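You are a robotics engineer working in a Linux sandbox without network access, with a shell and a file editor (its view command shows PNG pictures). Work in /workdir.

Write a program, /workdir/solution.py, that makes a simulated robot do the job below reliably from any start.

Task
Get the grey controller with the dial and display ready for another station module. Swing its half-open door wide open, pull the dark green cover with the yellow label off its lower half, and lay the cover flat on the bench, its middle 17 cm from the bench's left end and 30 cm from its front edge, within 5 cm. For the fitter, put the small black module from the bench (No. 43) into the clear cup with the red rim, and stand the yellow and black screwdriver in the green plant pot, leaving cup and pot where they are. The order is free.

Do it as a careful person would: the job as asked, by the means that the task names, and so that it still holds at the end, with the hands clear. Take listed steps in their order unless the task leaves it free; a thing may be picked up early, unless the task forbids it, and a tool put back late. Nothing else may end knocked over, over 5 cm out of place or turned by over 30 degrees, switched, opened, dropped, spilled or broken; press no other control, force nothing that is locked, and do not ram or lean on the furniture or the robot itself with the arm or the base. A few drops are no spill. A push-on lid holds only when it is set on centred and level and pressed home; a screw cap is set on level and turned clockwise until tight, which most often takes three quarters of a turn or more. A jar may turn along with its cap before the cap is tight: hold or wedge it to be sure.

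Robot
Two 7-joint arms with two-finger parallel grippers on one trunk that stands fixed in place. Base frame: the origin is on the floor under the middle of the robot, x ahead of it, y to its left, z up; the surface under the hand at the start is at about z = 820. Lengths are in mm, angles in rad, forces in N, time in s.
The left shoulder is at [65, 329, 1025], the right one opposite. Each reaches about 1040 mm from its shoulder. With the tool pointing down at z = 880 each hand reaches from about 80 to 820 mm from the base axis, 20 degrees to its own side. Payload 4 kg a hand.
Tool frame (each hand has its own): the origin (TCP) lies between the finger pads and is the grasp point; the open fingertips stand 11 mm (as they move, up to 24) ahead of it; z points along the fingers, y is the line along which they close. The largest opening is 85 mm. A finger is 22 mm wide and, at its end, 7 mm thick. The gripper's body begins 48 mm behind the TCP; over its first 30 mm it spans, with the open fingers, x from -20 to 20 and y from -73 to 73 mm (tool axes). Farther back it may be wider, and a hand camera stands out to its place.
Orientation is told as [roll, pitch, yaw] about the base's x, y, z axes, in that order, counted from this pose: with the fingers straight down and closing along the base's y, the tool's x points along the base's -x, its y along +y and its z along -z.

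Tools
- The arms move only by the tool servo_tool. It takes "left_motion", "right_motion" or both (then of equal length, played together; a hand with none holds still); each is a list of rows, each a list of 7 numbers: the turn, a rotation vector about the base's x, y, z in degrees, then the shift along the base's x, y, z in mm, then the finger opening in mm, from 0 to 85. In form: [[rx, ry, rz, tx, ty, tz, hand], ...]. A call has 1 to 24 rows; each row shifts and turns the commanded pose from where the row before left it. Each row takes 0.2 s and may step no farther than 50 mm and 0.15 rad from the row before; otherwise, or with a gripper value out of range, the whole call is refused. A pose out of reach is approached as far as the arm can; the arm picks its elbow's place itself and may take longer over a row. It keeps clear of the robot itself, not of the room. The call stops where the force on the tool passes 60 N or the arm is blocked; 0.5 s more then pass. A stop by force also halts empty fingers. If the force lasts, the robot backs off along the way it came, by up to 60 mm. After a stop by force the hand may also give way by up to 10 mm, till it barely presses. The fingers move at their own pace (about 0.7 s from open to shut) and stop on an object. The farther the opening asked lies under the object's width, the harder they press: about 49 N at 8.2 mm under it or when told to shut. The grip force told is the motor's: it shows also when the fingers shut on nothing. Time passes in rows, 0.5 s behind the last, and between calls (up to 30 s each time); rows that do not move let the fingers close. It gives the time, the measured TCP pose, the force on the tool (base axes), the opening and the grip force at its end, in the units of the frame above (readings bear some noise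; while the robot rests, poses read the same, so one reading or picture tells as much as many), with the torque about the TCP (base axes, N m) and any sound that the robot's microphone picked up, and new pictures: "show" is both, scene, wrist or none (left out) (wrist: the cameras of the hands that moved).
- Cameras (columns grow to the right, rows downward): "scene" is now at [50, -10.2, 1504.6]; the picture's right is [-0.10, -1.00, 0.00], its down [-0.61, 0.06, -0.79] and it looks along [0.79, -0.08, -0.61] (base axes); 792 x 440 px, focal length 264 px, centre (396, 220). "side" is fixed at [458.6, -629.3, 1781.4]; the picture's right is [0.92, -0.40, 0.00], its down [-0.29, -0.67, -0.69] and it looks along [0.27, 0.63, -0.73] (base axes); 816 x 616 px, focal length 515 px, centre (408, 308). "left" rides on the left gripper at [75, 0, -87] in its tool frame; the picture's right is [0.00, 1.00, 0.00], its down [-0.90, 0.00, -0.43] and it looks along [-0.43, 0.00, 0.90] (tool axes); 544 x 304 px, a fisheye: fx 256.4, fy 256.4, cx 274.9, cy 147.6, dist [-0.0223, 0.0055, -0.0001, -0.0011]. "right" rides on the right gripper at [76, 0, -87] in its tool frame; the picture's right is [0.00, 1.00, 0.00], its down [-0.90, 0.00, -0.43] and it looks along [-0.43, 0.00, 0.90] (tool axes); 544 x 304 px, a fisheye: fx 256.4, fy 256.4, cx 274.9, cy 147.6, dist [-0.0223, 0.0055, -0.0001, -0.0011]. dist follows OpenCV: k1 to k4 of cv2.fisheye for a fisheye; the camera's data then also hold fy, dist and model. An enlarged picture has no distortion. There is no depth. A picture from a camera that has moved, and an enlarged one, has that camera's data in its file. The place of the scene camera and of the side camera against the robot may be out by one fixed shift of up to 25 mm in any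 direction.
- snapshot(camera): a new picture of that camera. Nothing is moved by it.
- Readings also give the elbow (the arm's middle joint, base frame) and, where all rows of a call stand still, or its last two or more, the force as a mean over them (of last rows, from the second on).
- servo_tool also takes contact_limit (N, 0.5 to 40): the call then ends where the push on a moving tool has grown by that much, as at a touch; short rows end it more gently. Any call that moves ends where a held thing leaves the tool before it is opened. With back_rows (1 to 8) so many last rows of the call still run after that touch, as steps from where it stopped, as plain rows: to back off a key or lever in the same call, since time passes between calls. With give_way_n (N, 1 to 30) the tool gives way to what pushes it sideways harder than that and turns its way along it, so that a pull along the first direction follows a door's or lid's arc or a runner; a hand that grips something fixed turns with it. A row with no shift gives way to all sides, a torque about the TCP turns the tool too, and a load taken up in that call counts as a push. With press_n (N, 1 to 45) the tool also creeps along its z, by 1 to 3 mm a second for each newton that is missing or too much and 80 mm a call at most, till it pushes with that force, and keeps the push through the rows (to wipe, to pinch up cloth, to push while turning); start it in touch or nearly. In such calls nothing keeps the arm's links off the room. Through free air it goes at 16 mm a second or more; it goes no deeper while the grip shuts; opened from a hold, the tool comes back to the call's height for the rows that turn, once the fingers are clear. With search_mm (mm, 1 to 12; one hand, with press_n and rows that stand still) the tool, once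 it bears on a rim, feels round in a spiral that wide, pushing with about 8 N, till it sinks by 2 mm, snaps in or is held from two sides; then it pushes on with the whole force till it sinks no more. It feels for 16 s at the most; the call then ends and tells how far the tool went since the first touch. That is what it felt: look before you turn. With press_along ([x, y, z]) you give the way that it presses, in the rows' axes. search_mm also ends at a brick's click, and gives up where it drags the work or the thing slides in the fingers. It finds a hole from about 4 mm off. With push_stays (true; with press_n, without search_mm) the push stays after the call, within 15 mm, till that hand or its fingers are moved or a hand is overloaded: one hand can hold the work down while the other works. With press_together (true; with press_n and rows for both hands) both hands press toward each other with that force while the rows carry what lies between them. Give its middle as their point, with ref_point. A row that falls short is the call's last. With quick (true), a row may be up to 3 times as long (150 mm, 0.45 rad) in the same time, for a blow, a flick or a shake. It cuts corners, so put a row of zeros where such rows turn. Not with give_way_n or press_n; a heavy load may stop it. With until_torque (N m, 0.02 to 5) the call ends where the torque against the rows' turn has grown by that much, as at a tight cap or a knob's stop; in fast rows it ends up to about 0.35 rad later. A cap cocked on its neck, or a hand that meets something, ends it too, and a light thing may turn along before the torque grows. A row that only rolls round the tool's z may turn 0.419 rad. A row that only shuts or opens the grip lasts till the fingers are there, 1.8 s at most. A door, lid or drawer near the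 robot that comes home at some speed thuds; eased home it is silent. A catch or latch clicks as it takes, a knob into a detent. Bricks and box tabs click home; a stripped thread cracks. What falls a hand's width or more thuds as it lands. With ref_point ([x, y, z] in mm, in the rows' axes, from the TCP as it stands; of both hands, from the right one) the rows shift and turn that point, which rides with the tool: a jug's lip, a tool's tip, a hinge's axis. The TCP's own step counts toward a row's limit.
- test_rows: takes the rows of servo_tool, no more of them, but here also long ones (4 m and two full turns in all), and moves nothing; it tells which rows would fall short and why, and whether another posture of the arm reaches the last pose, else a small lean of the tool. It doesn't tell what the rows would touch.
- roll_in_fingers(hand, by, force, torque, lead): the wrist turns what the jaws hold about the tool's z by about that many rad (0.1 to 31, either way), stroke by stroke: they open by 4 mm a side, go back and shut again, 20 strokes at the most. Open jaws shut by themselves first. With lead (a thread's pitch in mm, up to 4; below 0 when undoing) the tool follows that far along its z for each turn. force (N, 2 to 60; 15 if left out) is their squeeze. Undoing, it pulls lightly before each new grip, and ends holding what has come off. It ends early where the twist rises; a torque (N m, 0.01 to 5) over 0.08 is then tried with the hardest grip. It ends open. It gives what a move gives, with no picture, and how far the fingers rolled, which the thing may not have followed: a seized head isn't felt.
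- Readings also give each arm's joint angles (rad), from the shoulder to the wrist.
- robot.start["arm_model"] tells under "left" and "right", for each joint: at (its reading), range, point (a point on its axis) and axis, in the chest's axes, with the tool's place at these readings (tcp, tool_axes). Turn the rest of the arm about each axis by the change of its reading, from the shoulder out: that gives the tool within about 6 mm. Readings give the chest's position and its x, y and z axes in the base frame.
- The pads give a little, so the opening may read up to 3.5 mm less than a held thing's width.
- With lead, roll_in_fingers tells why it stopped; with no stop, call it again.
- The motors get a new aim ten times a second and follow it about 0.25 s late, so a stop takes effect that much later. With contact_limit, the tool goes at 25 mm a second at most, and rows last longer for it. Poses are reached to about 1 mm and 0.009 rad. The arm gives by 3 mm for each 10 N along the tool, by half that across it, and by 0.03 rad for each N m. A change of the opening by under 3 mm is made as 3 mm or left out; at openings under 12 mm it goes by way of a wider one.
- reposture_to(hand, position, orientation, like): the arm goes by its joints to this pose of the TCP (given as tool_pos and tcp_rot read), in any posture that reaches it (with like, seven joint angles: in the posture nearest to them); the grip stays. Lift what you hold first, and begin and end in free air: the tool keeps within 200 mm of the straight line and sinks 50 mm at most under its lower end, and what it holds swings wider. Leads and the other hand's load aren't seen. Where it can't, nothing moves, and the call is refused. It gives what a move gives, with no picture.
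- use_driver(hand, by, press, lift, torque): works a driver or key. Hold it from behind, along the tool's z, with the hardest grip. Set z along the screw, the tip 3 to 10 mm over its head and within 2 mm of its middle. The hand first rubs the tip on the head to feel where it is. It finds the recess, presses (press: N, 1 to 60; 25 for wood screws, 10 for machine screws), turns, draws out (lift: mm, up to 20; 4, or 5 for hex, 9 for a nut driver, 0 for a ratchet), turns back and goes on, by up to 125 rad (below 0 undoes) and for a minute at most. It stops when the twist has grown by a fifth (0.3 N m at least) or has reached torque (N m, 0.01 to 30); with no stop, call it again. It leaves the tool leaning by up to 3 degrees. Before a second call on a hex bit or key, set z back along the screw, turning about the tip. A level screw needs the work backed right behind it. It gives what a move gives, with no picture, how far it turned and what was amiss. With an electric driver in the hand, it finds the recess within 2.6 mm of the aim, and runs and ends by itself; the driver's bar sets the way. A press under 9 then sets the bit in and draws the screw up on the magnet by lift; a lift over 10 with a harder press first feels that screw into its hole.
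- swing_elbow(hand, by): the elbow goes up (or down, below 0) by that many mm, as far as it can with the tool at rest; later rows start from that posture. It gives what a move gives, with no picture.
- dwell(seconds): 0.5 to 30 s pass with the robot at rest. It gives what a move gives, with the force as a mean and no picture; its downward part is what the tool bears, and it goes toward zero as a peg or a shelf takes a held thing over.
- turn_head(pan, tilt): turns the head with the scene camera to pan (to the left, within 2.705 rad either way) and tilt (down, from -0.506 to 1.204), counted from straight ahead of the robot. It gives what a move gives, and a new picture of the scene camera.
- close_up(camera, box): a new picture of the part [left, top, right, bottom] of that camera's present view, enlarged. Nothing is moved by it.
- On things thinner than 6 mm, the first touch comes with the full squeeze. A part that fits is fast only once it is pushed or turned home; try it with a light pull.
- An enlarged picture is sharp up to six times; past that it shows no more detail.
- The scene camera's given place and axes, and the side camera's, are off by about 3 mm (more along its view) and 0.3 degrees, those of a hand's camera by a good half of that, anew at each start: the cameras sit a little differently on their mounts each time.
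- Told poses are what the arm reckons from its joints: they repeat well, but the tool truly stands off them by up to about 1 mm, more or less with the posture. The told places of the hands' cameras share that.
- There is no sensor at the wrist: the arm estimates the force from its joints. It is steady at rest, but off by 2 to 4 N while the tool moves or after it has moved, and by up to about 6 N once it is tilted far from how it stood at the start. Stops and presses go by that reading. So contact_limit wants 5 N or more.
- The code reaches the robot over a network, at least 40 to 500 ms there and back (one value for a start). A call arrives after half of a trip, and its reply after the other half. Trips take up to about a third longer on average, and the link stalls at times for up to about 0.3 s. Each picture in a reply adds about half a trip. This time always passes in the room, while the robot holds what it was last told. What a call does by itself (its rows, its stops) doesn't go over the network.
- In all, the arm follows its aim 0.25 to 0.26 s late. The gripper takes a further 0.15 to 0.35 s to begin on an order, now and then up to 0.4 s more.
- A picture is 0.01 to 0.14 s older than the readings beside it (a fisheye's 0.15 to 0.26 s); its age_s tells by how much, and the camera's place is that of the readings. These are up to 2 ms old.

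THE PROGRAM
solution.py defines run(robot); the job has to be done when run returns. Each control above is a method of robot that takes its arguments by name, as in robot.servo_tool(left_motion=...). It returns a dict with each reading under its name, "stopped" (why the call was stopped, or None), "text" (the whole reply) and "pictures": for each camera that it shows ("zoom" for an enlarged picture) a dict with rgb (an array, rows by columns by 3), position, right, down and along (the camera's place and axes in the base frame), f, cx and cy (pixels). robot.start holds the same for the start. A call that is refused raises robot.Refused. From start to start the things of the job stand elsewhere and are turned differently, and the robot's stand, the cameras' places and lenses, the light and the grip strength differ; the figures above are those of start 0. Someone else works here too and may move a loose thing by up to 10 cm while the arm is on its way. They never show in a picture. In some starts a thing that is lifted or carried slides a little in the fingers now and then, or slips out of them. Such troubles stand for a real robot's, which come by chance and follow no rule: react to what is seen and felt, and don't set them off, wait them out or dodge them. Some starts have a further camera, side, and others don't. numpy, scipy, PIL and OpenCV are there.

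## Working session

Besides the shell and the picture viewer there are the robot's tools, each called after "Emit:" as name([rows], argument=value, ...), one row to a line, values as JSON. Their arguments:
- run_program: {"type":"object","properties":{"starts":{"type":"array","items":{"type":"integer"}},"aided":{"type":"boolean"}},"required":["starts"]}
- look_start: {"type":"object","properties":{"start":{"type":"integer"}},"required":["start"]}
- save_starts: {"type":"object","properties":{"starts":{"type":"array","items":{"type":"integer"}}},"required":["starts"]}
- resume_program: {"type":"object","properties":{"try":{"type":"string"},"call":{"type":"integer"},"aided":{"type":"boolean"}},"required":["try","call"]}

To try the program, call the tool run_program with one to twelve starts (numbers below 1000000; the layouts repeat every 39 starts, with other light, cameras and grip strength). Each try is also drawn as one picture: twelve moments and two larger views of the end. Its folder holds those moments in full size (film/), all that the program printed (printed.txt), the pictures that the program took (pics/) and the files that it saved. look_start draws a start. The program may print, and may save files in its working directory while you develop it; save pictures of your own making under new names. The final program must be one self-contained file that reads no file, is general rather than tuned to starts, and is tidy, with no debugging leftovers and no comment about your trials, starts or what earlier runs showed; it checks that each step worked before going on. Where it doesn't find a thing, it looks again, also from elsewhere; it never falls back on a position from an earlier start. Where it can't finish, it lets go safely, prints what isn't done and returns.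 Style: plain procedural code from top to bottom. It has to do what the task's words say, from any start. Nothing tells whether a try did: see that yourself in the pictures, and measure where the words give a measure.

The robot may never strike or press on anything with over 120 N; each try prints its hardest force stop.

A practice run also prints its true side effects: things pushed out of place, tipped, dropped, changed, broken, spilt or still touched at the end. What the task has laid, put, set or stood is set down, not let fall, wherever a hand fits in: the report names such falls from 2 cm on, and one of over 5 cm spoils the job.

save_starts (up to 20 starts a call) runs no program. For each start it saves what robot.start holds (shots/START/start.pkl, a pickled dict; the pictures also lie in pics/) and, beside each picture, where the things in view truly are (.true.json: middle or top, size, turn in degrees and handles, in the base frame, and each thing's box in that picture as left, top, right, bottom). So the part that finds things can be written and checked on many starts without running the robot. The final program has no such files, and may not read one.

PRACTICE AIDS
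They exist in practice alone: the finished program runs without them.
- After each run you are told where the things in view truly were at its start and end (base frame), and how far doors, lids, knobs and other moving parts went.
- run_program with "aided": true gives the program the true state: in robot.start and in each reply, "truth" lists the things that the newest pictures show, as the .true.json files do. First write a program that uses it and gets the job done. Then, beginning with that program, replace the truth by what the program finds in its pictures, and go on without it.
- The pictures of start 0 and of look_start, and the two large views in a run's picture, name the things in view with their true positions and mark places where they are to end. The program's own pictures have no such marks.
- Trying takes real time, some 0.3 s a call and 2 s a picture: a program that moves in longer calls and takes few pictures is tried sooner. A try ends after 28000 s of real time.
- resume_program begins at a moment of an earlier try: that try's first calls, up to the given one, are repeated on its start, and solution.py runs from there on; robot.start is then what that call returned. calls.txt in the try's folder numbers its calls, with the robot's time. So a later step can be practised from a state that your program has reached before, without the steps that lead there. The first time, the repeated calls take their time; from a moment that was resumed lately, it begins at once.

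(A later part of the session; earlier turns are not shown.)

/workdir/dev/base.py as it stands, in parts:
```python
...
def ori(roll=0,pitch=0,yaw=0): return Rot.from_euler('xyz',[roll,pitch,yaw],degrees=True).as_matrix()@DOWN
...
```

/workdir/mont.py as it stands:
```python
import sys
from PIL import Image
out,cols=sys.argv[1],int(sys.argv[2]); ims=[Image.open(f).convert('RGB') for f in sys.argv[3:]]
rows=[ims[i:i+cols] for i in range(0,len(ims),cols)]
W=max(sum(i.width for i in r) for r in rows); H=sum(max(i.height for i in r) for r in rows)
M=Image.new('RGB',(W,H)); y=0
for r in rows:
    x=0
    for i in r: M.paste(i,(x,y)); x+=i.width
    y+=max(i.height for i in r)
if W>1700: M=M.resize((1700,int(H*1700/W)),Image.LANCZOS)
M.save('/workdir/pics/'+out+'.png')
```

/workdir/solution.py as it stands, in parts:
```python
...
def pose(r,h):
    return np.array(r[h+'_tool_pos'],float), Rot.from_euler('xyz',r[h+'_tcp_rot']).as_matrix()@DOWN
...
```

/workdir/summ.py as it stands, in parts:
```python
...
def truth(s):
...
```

View /workdir/pics/m1.png

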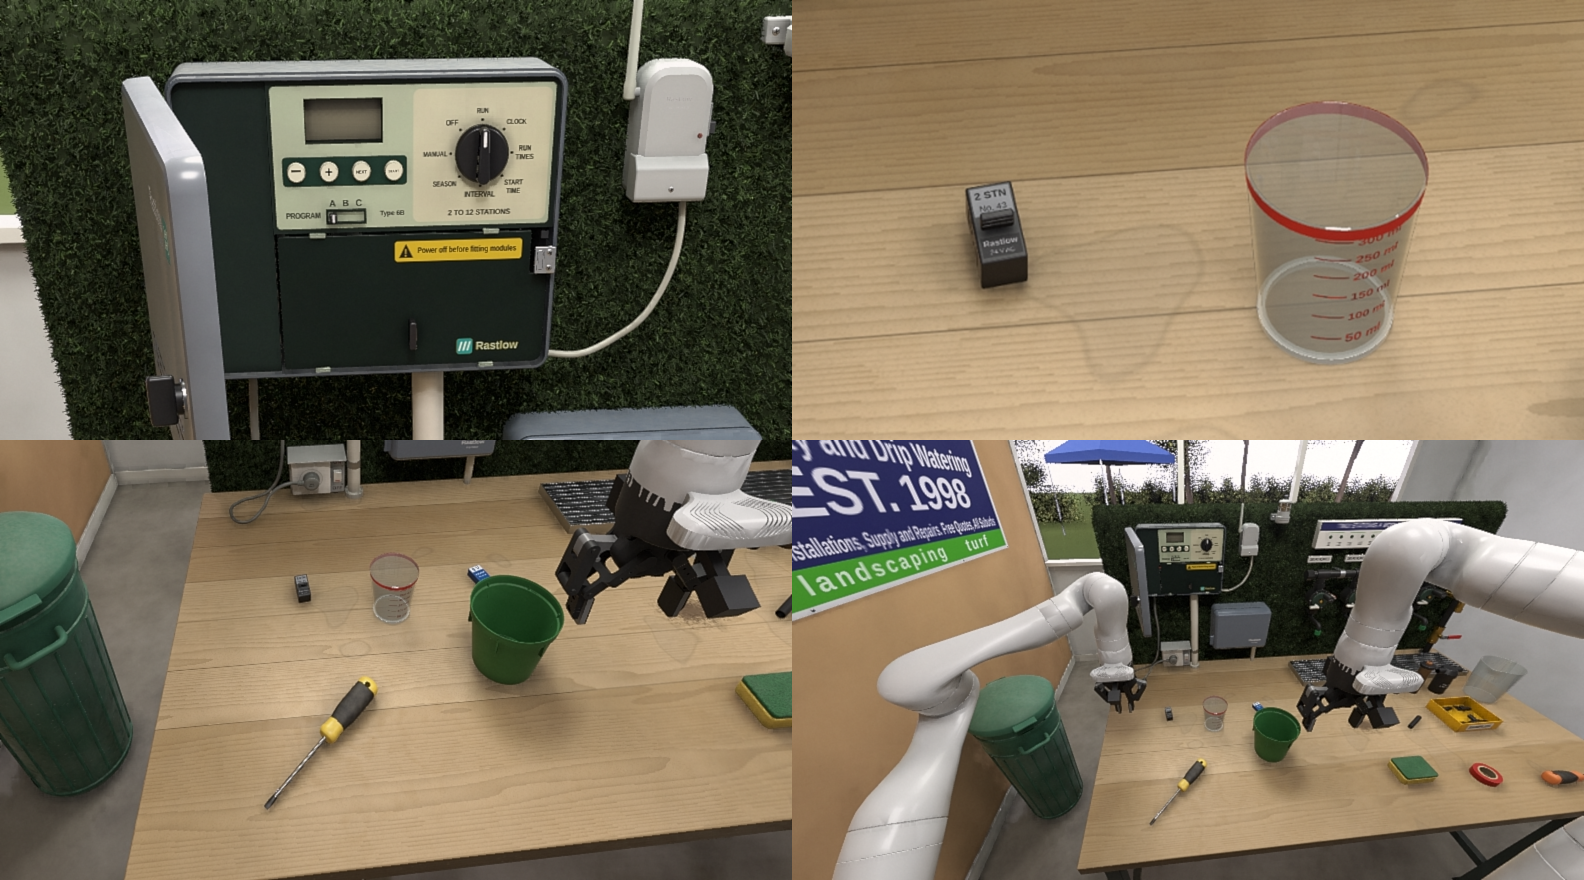

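View /workdir/pics/m2.png

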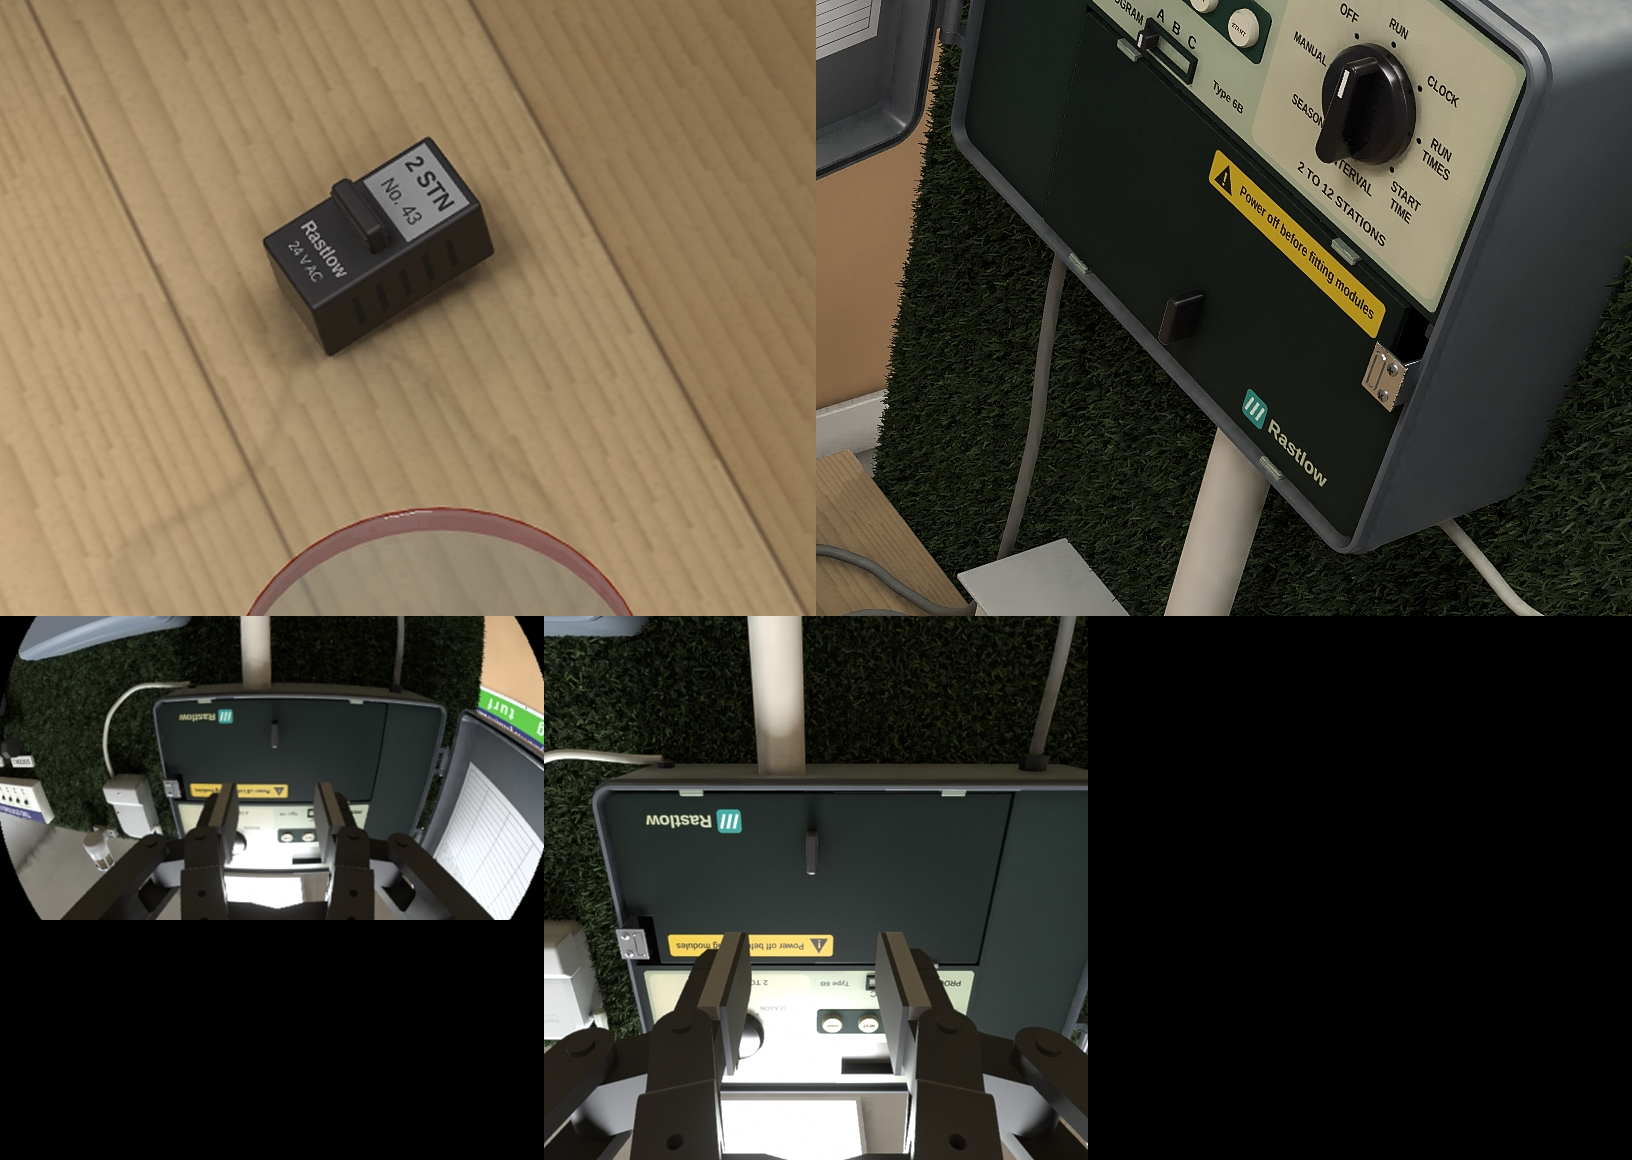

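```bash
cd /workdir
cat > dev/kin.py <<'E'
import numpy as np, pickle
from scipy.spatial.transform import Rotation as Rot
def rot(a,t):
    K=np.array([[0,-a[2],a[1]],[a[2],0,-a[0]],[-a[1],a[0],0]])
    return np.eye(3)+np.sin(t)*K+(1-np.cos(t))*K@K
def fk(m,q):
    R=np.eye(3); t=np.array([0,0,1024.8]); P=[];A=[]
    for p,a,d in zip(np.array(m['point']),np.array(m['axis']),np.array(q)-m['at']):
        a=a/np.linalg.norm(a)
        P.append(R@p+t);A.append(R@a)
        Q=rot(a,d); t=t+R@(p-Q@p); R=R@Q
    return R@m['tcp']+t,R@np.array(m['tool_axes']).T,np.array(P),np.array(A)
def ik(m,q,p,R,n=30):
    q=np.array(q,float)
    for i in range(n):
        p0,R0,P,A=fk(m,q)
        e=np.r_[(p-p0)/1000,0.3*Rot.from_matrix(R@R0.T).as_rotvec()]
        if np.linalg.norm(e)<1e-4: break
        J=np.vstack([np.cross(A,p0-P).T/1000,0.3*A.T])
        q+=J.T@np.linalg.solve(J@J.T+1e-4*np.eye(6),e)
        q=np.clip(q,*np.array(m['range']).T)
    return q
def line(m,q,p,R,n=20):
    p0,R0,_,_=fk(m,q); rv=Rot.from_matrix(R@R0.T).as_rotvec()
    for s in np.linspace(0,1,n+1)[1:]: q=ik(m,q,p0+(p-p0)*s,Rot.from_rotvec(rv*s).as_matrix()@R0)
    return q
if __name__=='__main__':
    from base import ori
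    np.set_printoptions(precision=3,suppress=True)
    M=pickle.load(open('/workdir/shots/0/start.pkl','rb'))['arm_model']; m=M['right']
    print(fk(m,[2.988, -0.82, 2.197, 1.491, 2.548, 0.958, 1.1])[:3])
    q=line(m,m['at'],np.array([620,-300,1150.]),ori(0,-50,0)); print(q,[1.936, -0.354, 1.511, 1.847, 1.044, 0.648, 2.217])
    q=line(m,[1.936, -0.354, 1.511, 1.847, 1.044, 0.648, 2.217],np.array([850,-128,1200.]),ori(0,-90,0)); print(q,[2.988, -0.82, 2.197, 1.491, 2.548, 0.958, 1.1])
    m=M['left']
    q=line(m,[3.063, -1.056, 1.573, 1.016, 1.122, 1.829, 2.138],np.array([374,335,1129.]),ori()); print(q,[1.984, -0.684, 1.079, 1.627, 0.616, 1.82, 2.297])
    for h in M:
        print(h,*fk(M[h],np.zeros(7)),sep='\n')
E
cd dev; python3 kin.py
```

```text
(array([ 850.343, -128.488, 1201.535]), array([[-0.001,  0.   ,  1.   ],
       [-0.001,  1.   , -0.   ],
       [-1.   , -0.001, -0.001]]), array([[  60.   , -330.   ,  896.4  ],
       [  60.836, -324.706, 1024.8  ],
       [ 213.827, -341.921, 1168.338],
       [ 362.914, -361.299, 1315.576],
       [ 479.913, -205.243, 1241.714],
       [ 540.843, -128.276, 1202.029],
       [ 708.243, -128.4  , 1201.675]]))
[ 1.933 -0.351  1.512  1.849  1.043  0.642  2.217] [1.936, -0.354, 1.511, 1.847, 1.044, 0.648, 2.217]
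[ 2.989 -0.822  2.199  1.494  2.553  0.962  1.093] [2.988, -0.82, 2.197, 1.491, 2.548, 0.958, 1.1]
[ 2.156 -0.851  0.947  1.616  0.732  1.992  2.08 ] [1.984, -0.684, 1.079, 1.627, 0.616, 1.82, 2.297]
left
[  59.899  328.739 2069.398]
[[-1. -0.  0.]
 [ 0. -1.  0.]
 [ 0.  0.  1.]]
[[  60.     330.     896.4  ]
 [  59.991  335.376 1024.8  ]
 [  60.014  341.757 1235.13 ]
 [  60.001  335.366 1445.54 ]
 [  59.969  328.999 1654.033]
 [  59.996  328.796 1759.897]
 [  59.979  328.727 1927.397]]
[[ 0.  0. -1.]
 [-0.  1.  0.]
 [-0. -0.  1.]
 [ 0.  1.  0.]
 [-0.  0.  1.]
 [ 0.  1. -0.]
 [ 0.  0.  1.]]
right
[  60.008 -328.597 2069.374]
[[-1. -0.  0.]
 [ 0. -1. -0.]
 [ 0. -0.  1.]]
[[  60.    -330.     896.4  ]
 [  59.984 -335.36  1024.8  ]
 [  59.989 -341.765 1235.192]
 [  59.971 -335.454 1445.529]
 [  59.916 -329.021 1653.991]
 [  59.976 -328.769 1759.874]
 [  59.962 -328.623 1927.274]]
[[ 0.  0.  1.]
 [ 0.  1.  0.]
 [ 0. -0. -1.]
 [ 0.  1. -0.]
 [-0. -0. -1.]
 [ 0.  1.  0.]
 [-0.  0. -1.]]
```

View /workdir/runs/003_start0/film.png

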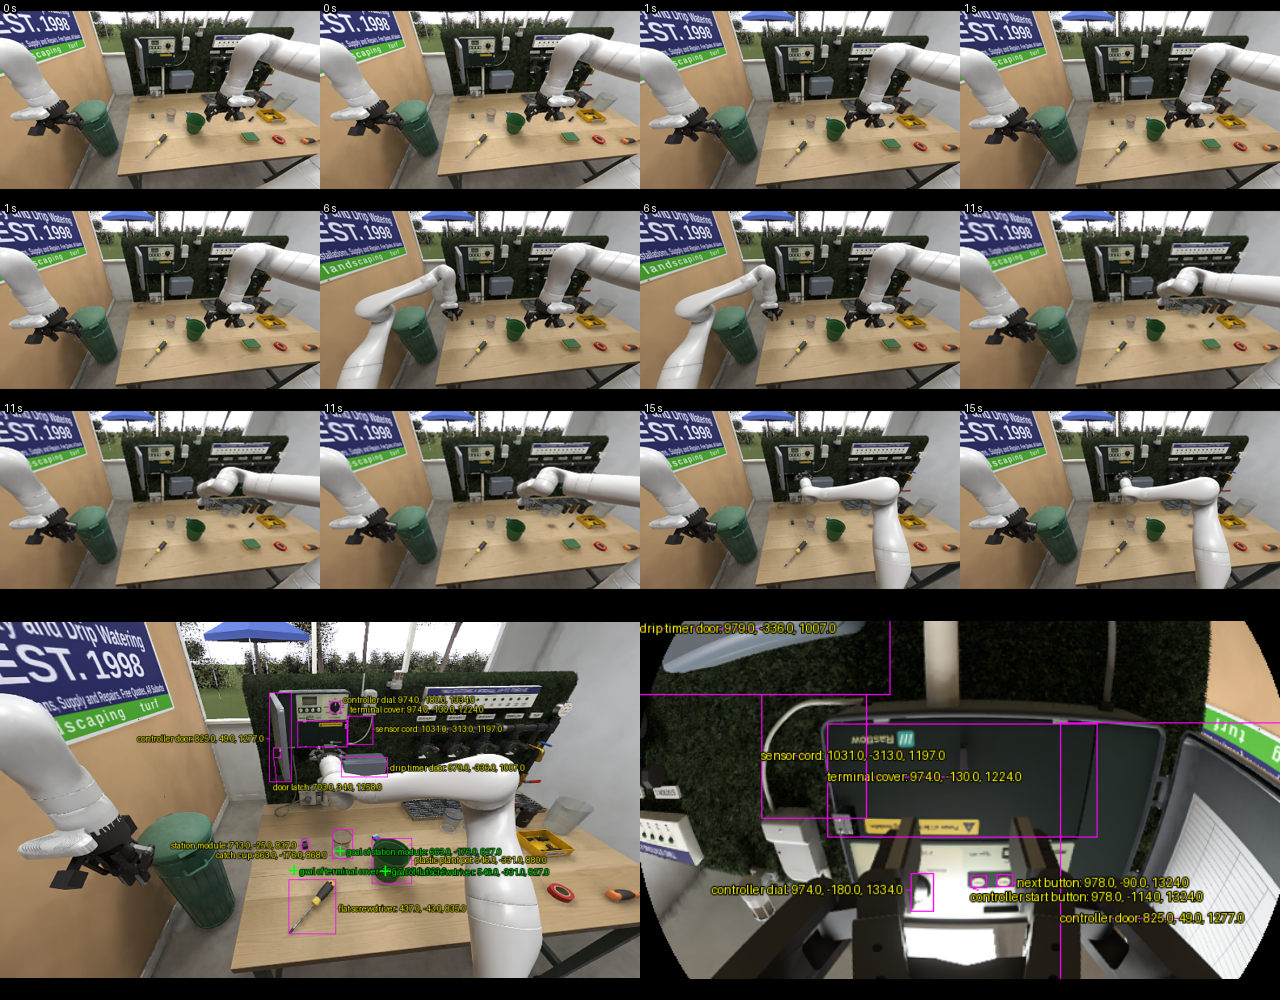

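```bash
cd /workdir; ls runs/003_start0/film; cat > dev/cam.py <<'E'
import json, numpy as np
from PIL import Image
from base import proj
def load(path):
    c=json.load(open(path+'.json'))
    for k in('position','right','down','along'): c[k]=np.array(c[k])
    c['rgb']=np.array(Image.open(path+'.png').convert('RGB')); return c
def ray(c,u,v):
    d=c['along']+c['right']*(u-c['cx'])/c['f']+c['down']*(v-c['cy'])/c['f']; return d/np.linalg.norm(d)
def tri(*obs):
    A=np.zeros((3,3));b=np.zeros(3)
    for c,u,v in obs:
        d=ray(c,u,v);M=np.eye(3)-np.outer(d,d);A+=M;b+=M@c['position']
    p=np.linalg.solve(A,b)
    return p.round(1),[round(float(np.linalg.norm(np.cross(p-c['position'],ray(c,u,v)))),1) for c,u,v in obs]
def onp(c,u,v,ax,val):
    d=ray(c,u,v); return (c['position']+d*(val-c['position'][ax])/d[ax]).round(1)
E
cd dev; python3 - <<'E'
from cam import *
P='/workdir/runs/003_start0/pics/'
sc,sd,h=load(P+'002_zoom'),load(P+'013_zoom'),load(P+'020_zoom')
print('logo',tri((sc,464,346),(sd,1255-816,409)),tri((sd,1255-816,409),(h,729-544,821-616)),tri((sc,464,346),(h,729-544,821-616)))
print('tri',tri((sc,406,252),(sd,1226-816,181)),tri((sd,1226-816,181),(h,818-544,944-616)),tri((sc,406,252),(h,818-544,944-616)))
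for n,uv in dict(l1=(669,935),l2=(833,935),l3=(833,956),l4=(672,956),logo=(729,821),logo1=(717,810),logo2=(741,833),p1=(644,971),p2=(979,971),clip1=(691,793),clip2=(953,793)).items(): print(n,onp(h,uv[0]-544,uv[1]-616,0,980))
for n,uv in dict(l1=(394,241),l2=(522,238),l3=(521,258),l4=(395,262),logo=(464,346),p1=(269,87),p2=(557,83),p3=(550,223),p4=(277,229)).items(): print(n,onp(sc,*uv,0,980))
for uv in [(1203,293),(1173,303),(1160,338),(1168,346),(1191,335)]: print('fin',onp(sd,uv[0]-816,uv[1],1,-130))
for uv in [(806,836),(817,836),(806,872),(817,872)]: print('finf',onp(h,uv[0]-544,uv[1]-616,0,965))
a,b=load(P+'003_zoom'),load(P+'012_zoom')
for n,(p,q) in dict(farL=((966,185),(430,137)),farR=((1011,181),(477,199)),nearL=((980,263),(263,238)),nearR=((1027,257),(311,308)),nearRb=((1027,281),(330,355)),finL=((981,216),(338,182)),finR=((1014,212),(375,233))).items():
    print(n,tri((a,p[0]-792,p[1]),(b,*q)))
for uv in [(1244,165),(1429,170),(1335,100),(1338,231)]: print('rim',onp(a,uv[0]-792,uv[1],2,915))
for uv in [(1257,305),(1394,310),(1328,362)]: print('foot',onp(a,uv[0]-792,uv[1],2,821))
print(onp(a,1338-792,241,0,623))
E
```

```text
00_0s.png
01_0s.png
02_1s.png
03_1s.png
04_1s.png
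05_6s.png
06_6s.png
07_11s.png
08_11s.png
09_11s.png
10_15s.png
11_15s.png
logo (array([ 975.6, -153.7, 1184. ]), [2.8, 2.8]) (array([ 971.1, -164.5, 1186.8]), [9.3, 9.3]) (array([ 972.4, -163.5, 1181.5]), [8.4, 8.4])
tri (array([ 975.6, -106. , 1260.4]), [2.3, 2.3]) (array([ 974.6, -118. , 1262.2]), [10.2, 10.2]) (array([ 981.7, -117. , 1257.9]), [9.2, 9.2])
l1 [ 980.  -215.  1252.4]
l2 [ 980.  -117.2 1252.2]
l3 [ 980.  -116.9 1267. ]
l4 [ 980.  -215.3 1267.2]
logo [ 980.  -173.6 1183.3]
logo1 [ 980.  -179.3 1177.5]
logo2 [ 980.  -167.7 1189.8]
p1 [ 980.  -234.3 1278.3]
p2 [ 980.   -25.8 1277.8]
clip1 [ 980.  -191.8 1168.8]
clip2 [ 980.   -58.  1168.6]
l1 [ 980.   -98.3 1265.9]
l2 [ 980.  -199.6 1265.6]
l3 [ 980.  -199.7 1250.1]
l4 [ 980.   -99.  1249.8]
logo [ 980.  -156.1 1180. ]
p1 [ 980.    -8.1 1376.1]
p2 [ 980.  -219.1 1375.8]
p3 [ 980.  -221.2 1276.4]
p4 [ 980.    -7.9 1277.2]
fin [ 955.5 -130.  1234.2]
fin [ 942.2 -130.  1233.7]
fin [ 940.6 -130.  1217.1]
fin [ 945.6 -130.  1211.4]
fin [ 955.5 -130.  1213.4]
finf [ 965.  -132.9 1186.9]
finf [ 965.  -127.5 1186.9]
finf [ 965.  -133.  1206.1]
finf [ 965.  -127.3 1206.1]
farL (array([728.6,   6.2, 849.2]), [3.2, 3.2])
farR (array([730.3, -14.6, 849.5]), [4.5, 4.5])
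nearL (array([686.8,   1.5, 840.1]), [3.5, 3.5])
nearR (array([689. , -20.1, 840.1]), [4.1, 4.1])
nearRb (array([693.2, -19.7, 819.4]), [4.1, 4.1])
finL (array([ 7.040e+02, -1.000e-01,  8.531e+02]), [3.6, 3.6])
finR (array([706.1, -15.4, 852.3]), [3.9, 3.9])
rim [ 658.2 -118.2  915. ]
rim [ 647.2 -197.8  915. ]
rim [ 695.5 -165.3  915. ]
rim [ 615.5 -151.7  915. ]
foot [ 661.9 -127.8  821. ]
foot [ 652.6 -190.7  821. ]
foot [ 625.5 -154.7  821. ]
[ 623. -154.  901.]
```

```bash
cd /workdir
mkdir -p src; cat > src/a_head.py <<'E'
"""Opens the controller, lays its cover on the bench, and puts module and screwdriver away.

Lengths are in mm, in the robot's base frame. A pose is a pair (place, axes as columns).
"""
import itertools

import cv2
import numpy as np
from scipy import ndimage, optimize
from scipy.spatial.transform import Rotation

HANDS = ("left", "right")
UP = np.array([0.0, 0.0, 1.0])
BENCH_Z = 820.0
TIPS = 24.0  # how far nearly shut fingertips stand ahead of the TCP
PARKED = np.array([-1.2, 0.1, 0.0, 1.5, 0.0, 1.54, 0.0])  # joints: aside, out of the head's view

state = {}  # the robot, its last readings and the openings asked of it
room = {}  # name -> solid that the arms keep clear of
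E
cat > src/b_motion.py <<'E'


# ---------------------------------------------------------------- geometry

def unit(vector):
    return vector / np.linalg.norm(vector, axis=-1, keepdims=True)


def heading(degrees):
    """The level unit vector that points so many degrees left of straight ahead."""
    return np.array([np.cos(np.radians(degrees)), np.sin(np.radians(degrees)), 0.0])


def bearing(vector):
    return np.degrees(np.arctan2(vector[1], vector[0]))


def turn(axis, degrees):
    return Rotation.from_rotvec(np.multiply.outer(degrees, axis), degrees=True).as_matrix()


def axes_from(z, x):
    """Right-handed axes with this z, and an x as near as can be to the one given."""
    y = unit(np.cross(z, x))
    return np.column_stack([np.cross(y, unit(z)), y, unit(z)])


def leaning(bearing_deg, tilt_deg, camera_side=1):
    """Tool axes: fingers tilted from straight down toward a bearing, camera ahead (1) or behind."""
    ahead = heading(bearing_deg)
    return turn(np.cross(ahead, UP), tilt_deg) @ axes_from(-UP, camera_side * ahead)


def backed(pose, distance):
    return pose[0] - distance * pose[1][:, 2], pose[1]


def raised(pose, height):
    return pose[0] + height * UP, pose[1]


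def solid(middle, half_size, yaw=0.0, radius=0.0):
    """An upright box, widened all round by a radius; a cylinder is a widened upright line."""
    return np.array(middle, float), np.array(half_size, float), turn(UP, yaw), radius


def distance_to(shape, points):
    middle, half_size, axes, radius = shape
    beyond = np.abs((points - middle) @ axes) - half_size
    side = np.linalg.norm(np.maximum(beyond[..., :2], 0), axis=-1) - radius
    return np.hypot(np.maximum(side, 0), np.maximum(beyond[..., 2], 0))


# ---------------------------------------------------------------- the robot

def call(name, **arguments):
    reply = getattr(state["robot"], name)(**arguments)
    state["readings"].update(reply)
    return reply


def reading(hand, name):
    return np.array(state["readings"][f"{hand}_{name}"], float)


def tool_pose(hand):
    turned = Rotation.from_euler("xyz", reading(hand, "tcp_rot")).as_matrix()
    return reading(hand, "tool_pos"), turned * [-1, 1, -1]


def forward(hand, joints):
    """For rows of joint angles: the tool's places and axes, the joints' points and axes."""
    arm = state["robot"].start["arm_model"][hand]
    axes = np.tile(np.transpose(state["readings"]["chest axes"]), (len(joints), 1, 1))
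    origin = np.array(state["readings"]["chest position"])
    points, hinges = [], []
    for point, axis, change in zip(arm["point"], unit(np.array(arm["axis"])), (joints - arm["at"]).T):
        points.append(axes @ point + origin)
        hinges.append(axes @ axis)
        axes = axes @ turn(axis, np.degrees(change))
        origin = points[-1] - axes @ point
    return (axes @ arm["tcp"] + origin, axes @ np.transpose(arm["tool_axes"]),
            np.stack(points, 1), np.stack(hinges, 1))


def inverse(hand, joints, places, axes, rounds):
    """The least change of the joints that reaches the poses, and the miss that is left."""
    for _ in range(rounds):
        place, tool, points, hinges = forward(hand, joints)
        twist = Rotation.from_matrix(axes @ tool.swapaxes(1, 2)).as_rotvec()
        error = np.hstack([places - place, 300 * twist])
        miss = np.linalg.norm(error, axis=1)
        error *= np.minimum(1, 120 / (miss[:, None] + 1e-9))
        effect = np.concatenate([np.cross(hinges, place[:, None] - points), 300 * hinges], 2)
        square = effect.swapaxes(1, 2) @ effect + 100 * np.eye(6)
        joints = joints + (effect @ np.linalg.solve(square, error[..., None]))[..., 0]
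    return joints, miss


def arm_balls(hand, joints):
    """Balls that cover the arm, the gripper's body and its cameras: middles and radii."""
    place, tool, points, _ = forward(hand, joints)
    share = np.linspace(0.2, 1, 5)[:, None]
    limbs = [points[:, None, a] * (1 - share) + points[:, None, b] * share for a, b in ((1, 3), (3, 5))]
    bulge = 55 if hand == "left" else -55
    on_tool = np.array([[0, 0, -255, 45], [0, 0, -200, 45], [0, 0, -150, 45], [0, 0, -100, 40],
                        [22, bulge, -165, 32], [-22, bulge, -165, 32], [82, 0, -100, 32],
                        [0, 45, -62, 24], [0, -45, -62, 24], [0, 28, -25, 18], [0, -28, -25, 18]])
    balls = place[:, None] + on_tool[:, :3] @ tool.swapaxes(1, 2)
    return np.concatenate(limbs + [balls], 1), np.r_[[55] * 5, [48] * 5, on_tool[:, 3]]


def leeway(hand, joints, touching=()):
    """How much room postures leave, in mm, to things, to the other arm and to the joints' ends."""
    balls, radii = arm_balls(hand, joints)
    gaps = [(distance_to(shape, balls) - radii).min(1) for name, shape in room.items() if name not in touching]
    other = HANDS[hand == "left"]
    other_balls, other_radii = arm_balls(other, reading(other, "joint angles")[None])
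    apart = np.linalg.norm(balls[:, :, None] - other_balls[0, :14], axis=-1) - other_radii[:14]
    gaps.append((apart.min(2) - radii).min(1) - 50)
    folded = np.linalg.norm(balls[:, 12:, None] - balls[:, None, :3], axis=-1).min(2)
    gaps.append((folded - radii[12:]).min(1) - 75)
    low, high = np.transpose(state["robot"].start["arm_model"][hand]["range"])
    low[3] = 0.3  # a straighter elbow steers badly
    gaps.append(150 * np.minimum(joints - low, high - joints).min(1))
    return np.min(gaps, 0)


def rehearse(hand, joints, routes, touching=()):
    """The least leeway on each route (a list of poses joined by straight moves) from its posture."""
    least = np.full(len(routes), np.inf)
    joints = joints.copy()
    for stage in zip(*routes):
        alive = np.flatnonzero(least > 0)
        if not len(alive):
            break
        now = joints[alive]
        place, tool = forward(hand, now)[:2]
        shift = np.array([stage[i][0] for i in alive]) - place
        twist = Rotation.from_matrix(np.array([stage[i][1] for i in alive]) @ tool.swapaxes(1, 2)).as_rotvec()
        steps = 1 + int(max(np.linalg.norm(shift, axis=1).max() / 50, np.linalg.norm(twist, axis=1).max() / 0.2))
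        for share in np.arange(1, steps + 1) / steps:
            axes = Rotation.from_rotvec(share * twist).as_matrix() @ tool
            after, miss = inverse(hand, now, place + share * shift, axes, 3)
            smooth = (miss < 3) & (np.abs(after - now).max(1) < 0.6)
            least[alive] = np.minimum(least[alive], np.where(smooth, leeway(hand, after, touching), -1))
            now = after
        joints[alive] = now
    return least


def choose(routes, costs, hands=HANDS, touching=(), from_here=False):
    """The best route that an arm can follow: (its number, the hand, the first posture), or None."""
    best, best_worth = None, -np.inf
    for hand in hands if routes else ():
        if from_here:
            numbers = np.arange(len(routes))
            joints = np.tile(reading(hand, "joint angles"), (len(routes), 1))
        else:
            seeds = [[swing, 0.6, -swing, 1.5, 0, bend, 0] for swing in (-0.9, 0, 0.6) for bend in (1, -1)]
            numbers = np.repeat(np.arange(len(routes)), len(seeds))
            joints, miss = inverse(hand, np.tile(seeds, (len(routes), 1)),
                                   np.array([routes[i][0][0] for i in numbers]),
                                   np.array([routes[i][0][1] for i in numbers]), 25)
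            numbers, joints = numbers[miss < 1], (joints[miss < 1] + np.pi) % (2 * np.pi) - np.pi
        least = rehearse(hand, joints, [routes[i] for i in numbers], touching)
        worth = np.where(least > 0, -200 / np.clip(least, 1, 40) - np.array(costs)[numbers], -np.inf)
        worth = worth - 0.2 * np.linalg.norm(joints - reading(hand, "joint angles"), axis=1)
        if len(worth) and worth.max() > best_worth:
            best, best_worth = (numbers[worth.argmax()], hand, joints[worth.argmax()]), worth.max()
    return best


def take_posture(hand, goal):
    """Moves an arm by its joints, round whatever is in the way. Tells whether it got there."""
    start = reading(hand, "joint angles")
    if np.abs(goal - start).max() < 0.02:
        return True
    spread = np.linspace(0, 0.9, 300)[:, None] * np.random.default_rng(0).normal(size=(300, 7))
    vias = (start + goal) / 2 + spread
    ways = np.concatenate([np.linspace(start, vias, 16, axis=1), np.linspace(vias, goal, 16, axis=1)], 1)
    gaps = leeway(hand, ways.reshape(-1, 7)).reshape(len(vias), -1)
    shortfall = np.maximum(45 - gaps, 0) ** 2
    best = np.argmin(shortfall.mean(1) + 5 * np.linalg.norm(spread, axis=1))
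    if gaps[best].min() < min(5, gaps[best, 0] - 1, gaps[best, -1] - 1):
        return False
    for begin, end in ((start, vias[best]), (vias[best], goal)):
        for joints in np.linspace(begin, end, 2 + int(np.abs(end - begin).max() / 0.9))[1:]:
            place, tool = forward(hand, joints[None])[:2]
            angles = Rotation.from_matrix(tool[0] * [-1, 1, -1]).as_euler("xyz")
            if call("reposture_to", hand=hand, position=place[0].tolist(), orientation=angles.tolist(),
                    like=joints.tolist())["stopped"]:
                return False
    return True


def move(hand, poses, pace=40.0, **options):
    """Moves the tool straight from pose to pose, by pace mm a row. Tells whether it went all the way."""
    place, tool = tool_pose(hand)
    rows = []
    for next_place, next_tool in poses:
        twist = Rotation.from_matrix(next_tool @ tool.T).as_rotvec(degrees=True)
        shift = next_place - place
        count = 1 + int(max(np.linalg.norm(shift), 6 * np.linalg.norm(twist)) / pace)
        rows += [[*(twist / count).tolist(), *(shift / count).tolist(), state[hand]]] * count
        place, tool = next_place, next_tool
    for first in range(0, len(rows), 24):
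        if call("servo_tool", **{hand + "_motion": rows[first:first + 24]}, **options)["stopped"]:
            return False
    return np.linalg.norm(tool_pose(hand)[0] - place) < 8


def grip(hand, opening):
    """Sets the fingers' opening and gives the one that they came to."""
    state[hand] = float(opening)
    call("servo_tool", **{hand + "_motion": [[0, 0, 0, 0, 0, 0, state[hand]]] * 2})
    return float(reading(hand, "width"))
E
cat > dev/log.py <<'E'


# ---- dev logging
import time as _time
np.set_printoptions(precision=2,suppress=True,linewidth=200)
_call=call
def call(name,**a):
    try: r=_call(name,**a)
    except Exception as e:
        print('  !!',name,e); raise
    state['n']=state.get('n',0)+1
    for t in r.get('truth') or []: state.setdefault('T',{})[t['name']]=t
    h=a.get('hand') or ('left' if 'left_motion' in a else 'right' if 'right_motion' in a else None)
    if h: print(f"  [{state['n']}] {r['time_s']} {name[:5]} {h[0]} p{r[h+'_tool_pos']} w{r[h+'_width']} g{r[h+'_finger_force']} F{r[h+'_ft_force']}",('dq %.3f'%np.abs(np.array(a['like'])-r[h+'_joint angles']).max()) if 'like' in a else '',r['stopped'] or '',[l for l in r['text'].split('\n') if not l.startswith(('left_','right_','chest','head','time'))] or '')
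    return r
def snap(cam,P,half=60):
    c=call('snapshot',camera=cam)['pictures'][cam]
    d=np.array(P)-c['position']; z=d@c['along']; u=c['cx']+c['f']*(d@c['right'])/z; v=c['cy']+c['f']*(d@c['down'])/z
    H,W=c['rgb'].shape[:2]
    call('close_up',camera=cam,box=[int(max(0,u-half)),int(max(0,v-half*.75)),int(min(W,u+half)),int(min(H,v+half*.75))]); print('  snap',state['n'])
E
cat > dev/t1.py <<'E'
def setup(robot):
    state.update(robot=robot,readings=dict(robot.start),left=85.,right=85.)
    T={t['name']:t for t in robot.start['truth']}; state['T']=T
    piv=np.array(T['controller door']['pivot']); G=np.array([piv[0]-386,piv[1]-40,820.])
    room['trunk']=solid([0,0,800],[0,0,800],radius=130)
    room['stand']=solid([0,0,450],[140,420,450])
    room['bench']=solid(G+[100,-600,-400],[400,770,400])
    room['board']=solid(G+[480,-600,400],[105,770,400])
    room['door']=solid(piv+heading(-90-T['controller door']['now'])*152,[155,25,125],-90-T['controller door']['now'])
    room['cup']=solid(T['catch cup']['centre'],[0,0,48],radius=40)
    room['pot']=solid(T['plastic plant pot']['centre'],[0,0,60],radius=65)
    return T,piv,G
def door(piv):
    route=[]
    for a in np.linspace(68,158,13):
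        R=axes_from(heading(np.interp(a,[70,160],[30,10])),heading(-90))
        tip=piv+heading(-90-a)*255+heading(-180-a)*14; tip[2]=1330
        route.append((tip-TIPS*R[:,2],R))
    route=[backed(route[0],100)]+route+[backed(route[-1],100)]
    t=_time.time(); c=choose([route],[0],touching=('door',)); print(c,_time.time()-t)
    h=c[1]; grip(h,0); print(take_posture(h,c[2]))
    move(h,route[:2]); snap('side',route[2][0],100)
    for i in range(2,14,3):
        move(h,route[i:i+3],pace=15); call('snapshot',camera='side'); print(state['T']['controller door'])
    move(h,route[-1:]); room['door']=solid(piv+heading(-90-160)*152,[155,25,125],-90-160)
    take_posture(h,PARKED)
E
cat > dev/r1.py <<'E'
def run(robot):
    T,piv,G=setup(robot)
    for h in HANDS:
        t=_time.time(); print(take_posture(h,PARKED),_time.time()-t)
    call('turn_head',pan=0,tilt=0.75)
    door(piv)
    call('snapshot',camera='scene')
    R=leaning(0,90); face=G+[390,-150,1197-820]
    hold=(face-(TIPS+2.5)*R[:,2],R)
    D=leaning(0,0); lay=(G+[-26.5,0,3+2.5+TIPS],D)
    route=[backed(hold,110),hold,backed(hold,130),raised(lay,170),lay]
    c=choose([route],[0],touching=('board',)); print(c); h=c[1]
    grip(h,30); take_posture(h,c[2]); call('snapshot',camera=h)
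    move(h,[backed(hold,20)]); move(h,[hold],pace=8); grip(h,0); snap('side',face,50)
    for i in range(4):
        move(h,[backed(tool_pose(h),6)],pace=3)
    snap('side',face,70)
    move(h,route[2:3],pace=20,show='wrist'); print(state['T']['terminal cover'])
    move(h,route[3:4],pace=25,show='wrist'); print(state['T']['terminal cover'])
    move(h,[raised(lay,15)],pace=25)
    move(h,[raised(lay,-6)],pace=3,contact_limit=6)
    grip(h,30); move(h,[raised(lay,150)],show='both')
E
cat src/a_head.py src/b_motion.py dev/log.py dev/t1.py dev/r1.py > solution.py
```

```text
(no output)
```

Emit:
run_program(starts=[0], aided=true)

```text
start 0: the program ran to its end; ended at 117 s after 55 calls; force stops 0; side effects: none; picture: runs/004_start0/film.png
truly, at the start (base frame, mm): controller door middle [825.0, 49.0, 1277.0], turned to 80.0 degrees (shut 0.0, open 165.0); terminal cover middle [974.0, -130.0, 1224.0], turned -90.0 degrees; bench top top [665.0, -580.0, 820.0], turned -90.0 degrees; station module middle [713.0, -25.0, 837.0], turned -82.0 degrees; catch cup middle [663.0, -176.0, 868.0], turned -84.0 degrees; flat screwdriver middle [437.0, -43.0, 835.0], turned 135.0 degrees; plastic plant pot middle [546.0, -331.0, 880.0], turned -71.0 degrees
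truly, at the end (base frame, mm): controller door middle [933.0, 205.0, 1277.0], turned to 158.0 degrees (shut 0.0, open 165.0); terminal cover middle [588.0, 19.0, 829.0], turned -90.0 degrees; station module middle [713.0, -25.0, 837.0], turned -82.0 degrees; catch cup middle [663.0, -176.0, 868.0], turned -84.0 degrees; flat screwdriver middle [437.0, -43.0, 835.0], turned 135.0 degrees; plastic plant pot middle [546.0, -331.0, 880.0], turned -71.0 degrees; block battery middle [716.0, -349.0, 828.0], turned -70.0 degrees; power cord middle [997.0, 35.0, 917.0]; controller plug middle [994.0, -56.0, 876.0], turned -90.0 degrees
truly, parts that move: controller door turns from 0 (shut) to 165 (open) degrees: 80 at the start, 80 to 158 on the way, 158 at the end; door latch turns from 90 (shut) to 0 (open) degrees: 0 at the start, 0 to 0 on the way, 0 at the end; next button slides from 0 (shut) to 2 (open) mm: -0 at the start, -0 to -0 on the way, -0 at the end; plus button slides from 0 (shut) to 2 (open) mm: -0 at the start, -0 to -0 on the way, -0 at the end; controller start button slides from 0 (shut) to 2 (open) mm: -0 at the start, -0 to -0 on the way, -0 at the end; minus button slides from 0 (shut) to 2 (open) mm: -0 at the start, -0 to -0 on the way, -0 at the end; controller dial turns from 0 (shut) to 315 (open) degrees: 0 at the start, 0 to 0 on the way, 0 at the end; receiver antenna turns from 0 (shut) to 90 (open) degrees: 0 at the start, 0 to 0 on the way, 0 at the end
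 turn about the tool's z of: [1.92, -6.283]"]
  [40] 94.4 servo r p[953.7, -130.0, 1197.4] w29.7 g0.1 F[3.1, 1.6, 3.5]   ["right joints allow a turn about the tool's z of: [1.92, -6.283]"]
  [41] 96.0 servo r p[953.6, -129.5, 1197.4] w5.5 g47.0 F[3.3, 2.7, 3.8]   ["right joints allow a turn about the tool's z of: [1.92, -6.283]"]
  snap 43
  [44] 98.1 servo r p[948.0, -129.2, 1197.9] w5.5 g46.9 F[2.5, 0.1, 3.5]   ["right joints allow a turn about the tool's z of: [1.92, -6.283]", 'heard: pop']
  [45] 100.1 servo r p[941.8, -129.3, 1195.9] w5.5 g47.4 F[2.8, 0.4, 2.5]   ["right joints allow a turn about the tool's z of: [1.92, -6.283]"]
  [46] 101.3 servo r p[935.4, -129.4, 1196.6] w5.5 g47.2 F[3.2, 0.4, 3.2]   ["right joints allow a turn about the tool's z of: [1.92, -6.283]"]
  [47] 102.5 servo r p[929.7, -129.4, 1196.3] w5.5 g46.6 F[4.1, -0.1, 1.3]   ["right joints allow a turn about the tool's z of: [1.92, -6.283]"]
  snap 49
  [50] 104.9 servo r p[824.1, -130.1, 1196.5] w5.5 g47.4 F[4.0, 1.3, 2.9]   ["right joints allow a turn about the tool's z of: [1.92, -6.283]"]
{'name': 'terminal cover', 'centre': [844.0, -131.0, 1223.0], 'size': [212.0, 105.0, 18.0], 'yaw': -90.0, 'tilt': 90, 'foot_top_z': [1170.0, 1276.0], 'handles': [[841.0, -129.0, 1199.0]]}
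  [51] 110.1 servo r p[563.8, 19.6, 1020.8] w5.5 g46.3 F[-0.2, -1.8, -0.1]   ["right joints allow a turn about the tool's z of: [2.269, -4.014]"]
{'name': 'terminal cover', 'centre': [590.0, 18.0, 996.0], 'size': [212.0, 105.0, 18.0], 'yaw': -90.0, 'tilt': 7, 'foot_top_z': [980.0, 1012.0], 'handles': [[566.0, 20.0, 1002.0]]}
  [52] 112.2 servo r p[564.1, 20.5, 865.0] w5.5 g46.6 F[1.4, -3.1, -0.3]   ["right joints allow a turn about the tool's z of: [2.793, -4.189]"]
  [53] 113.8 servo r p[563.8, 20.3, 859.3] w5.5 g47.1 F[2.2, -1.8, 1.7]  stopped in row 5 (right hand): the force on the tool changed by as much as was asked; the commanded pose now lies on the row's line, as far along as the tool got ["right joints allow a turn about the tool's z of: [2.793, -4.189]", "stopped in row 5 (right hand): the force on the tool changed by as much as was asked; the commanded pose now lies on the row's line, as far along as the tool got"]
  [54] 115.2 servo r p[563.8, 20.3, 859.3] w29.9 g0.1 F[2.3, -0.3, 0.6]   ["right joints allow a turn about the tool's z of: [2.793, -4.189]"]
  [55] 116.8 servo r p[563.7, 19.5, 1001.0] w29.9 g0.0 F[0.0, 0.2, 2.3]   ["right joints allow a turn about the tool's z of: [2.269, -4.014]"]
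```

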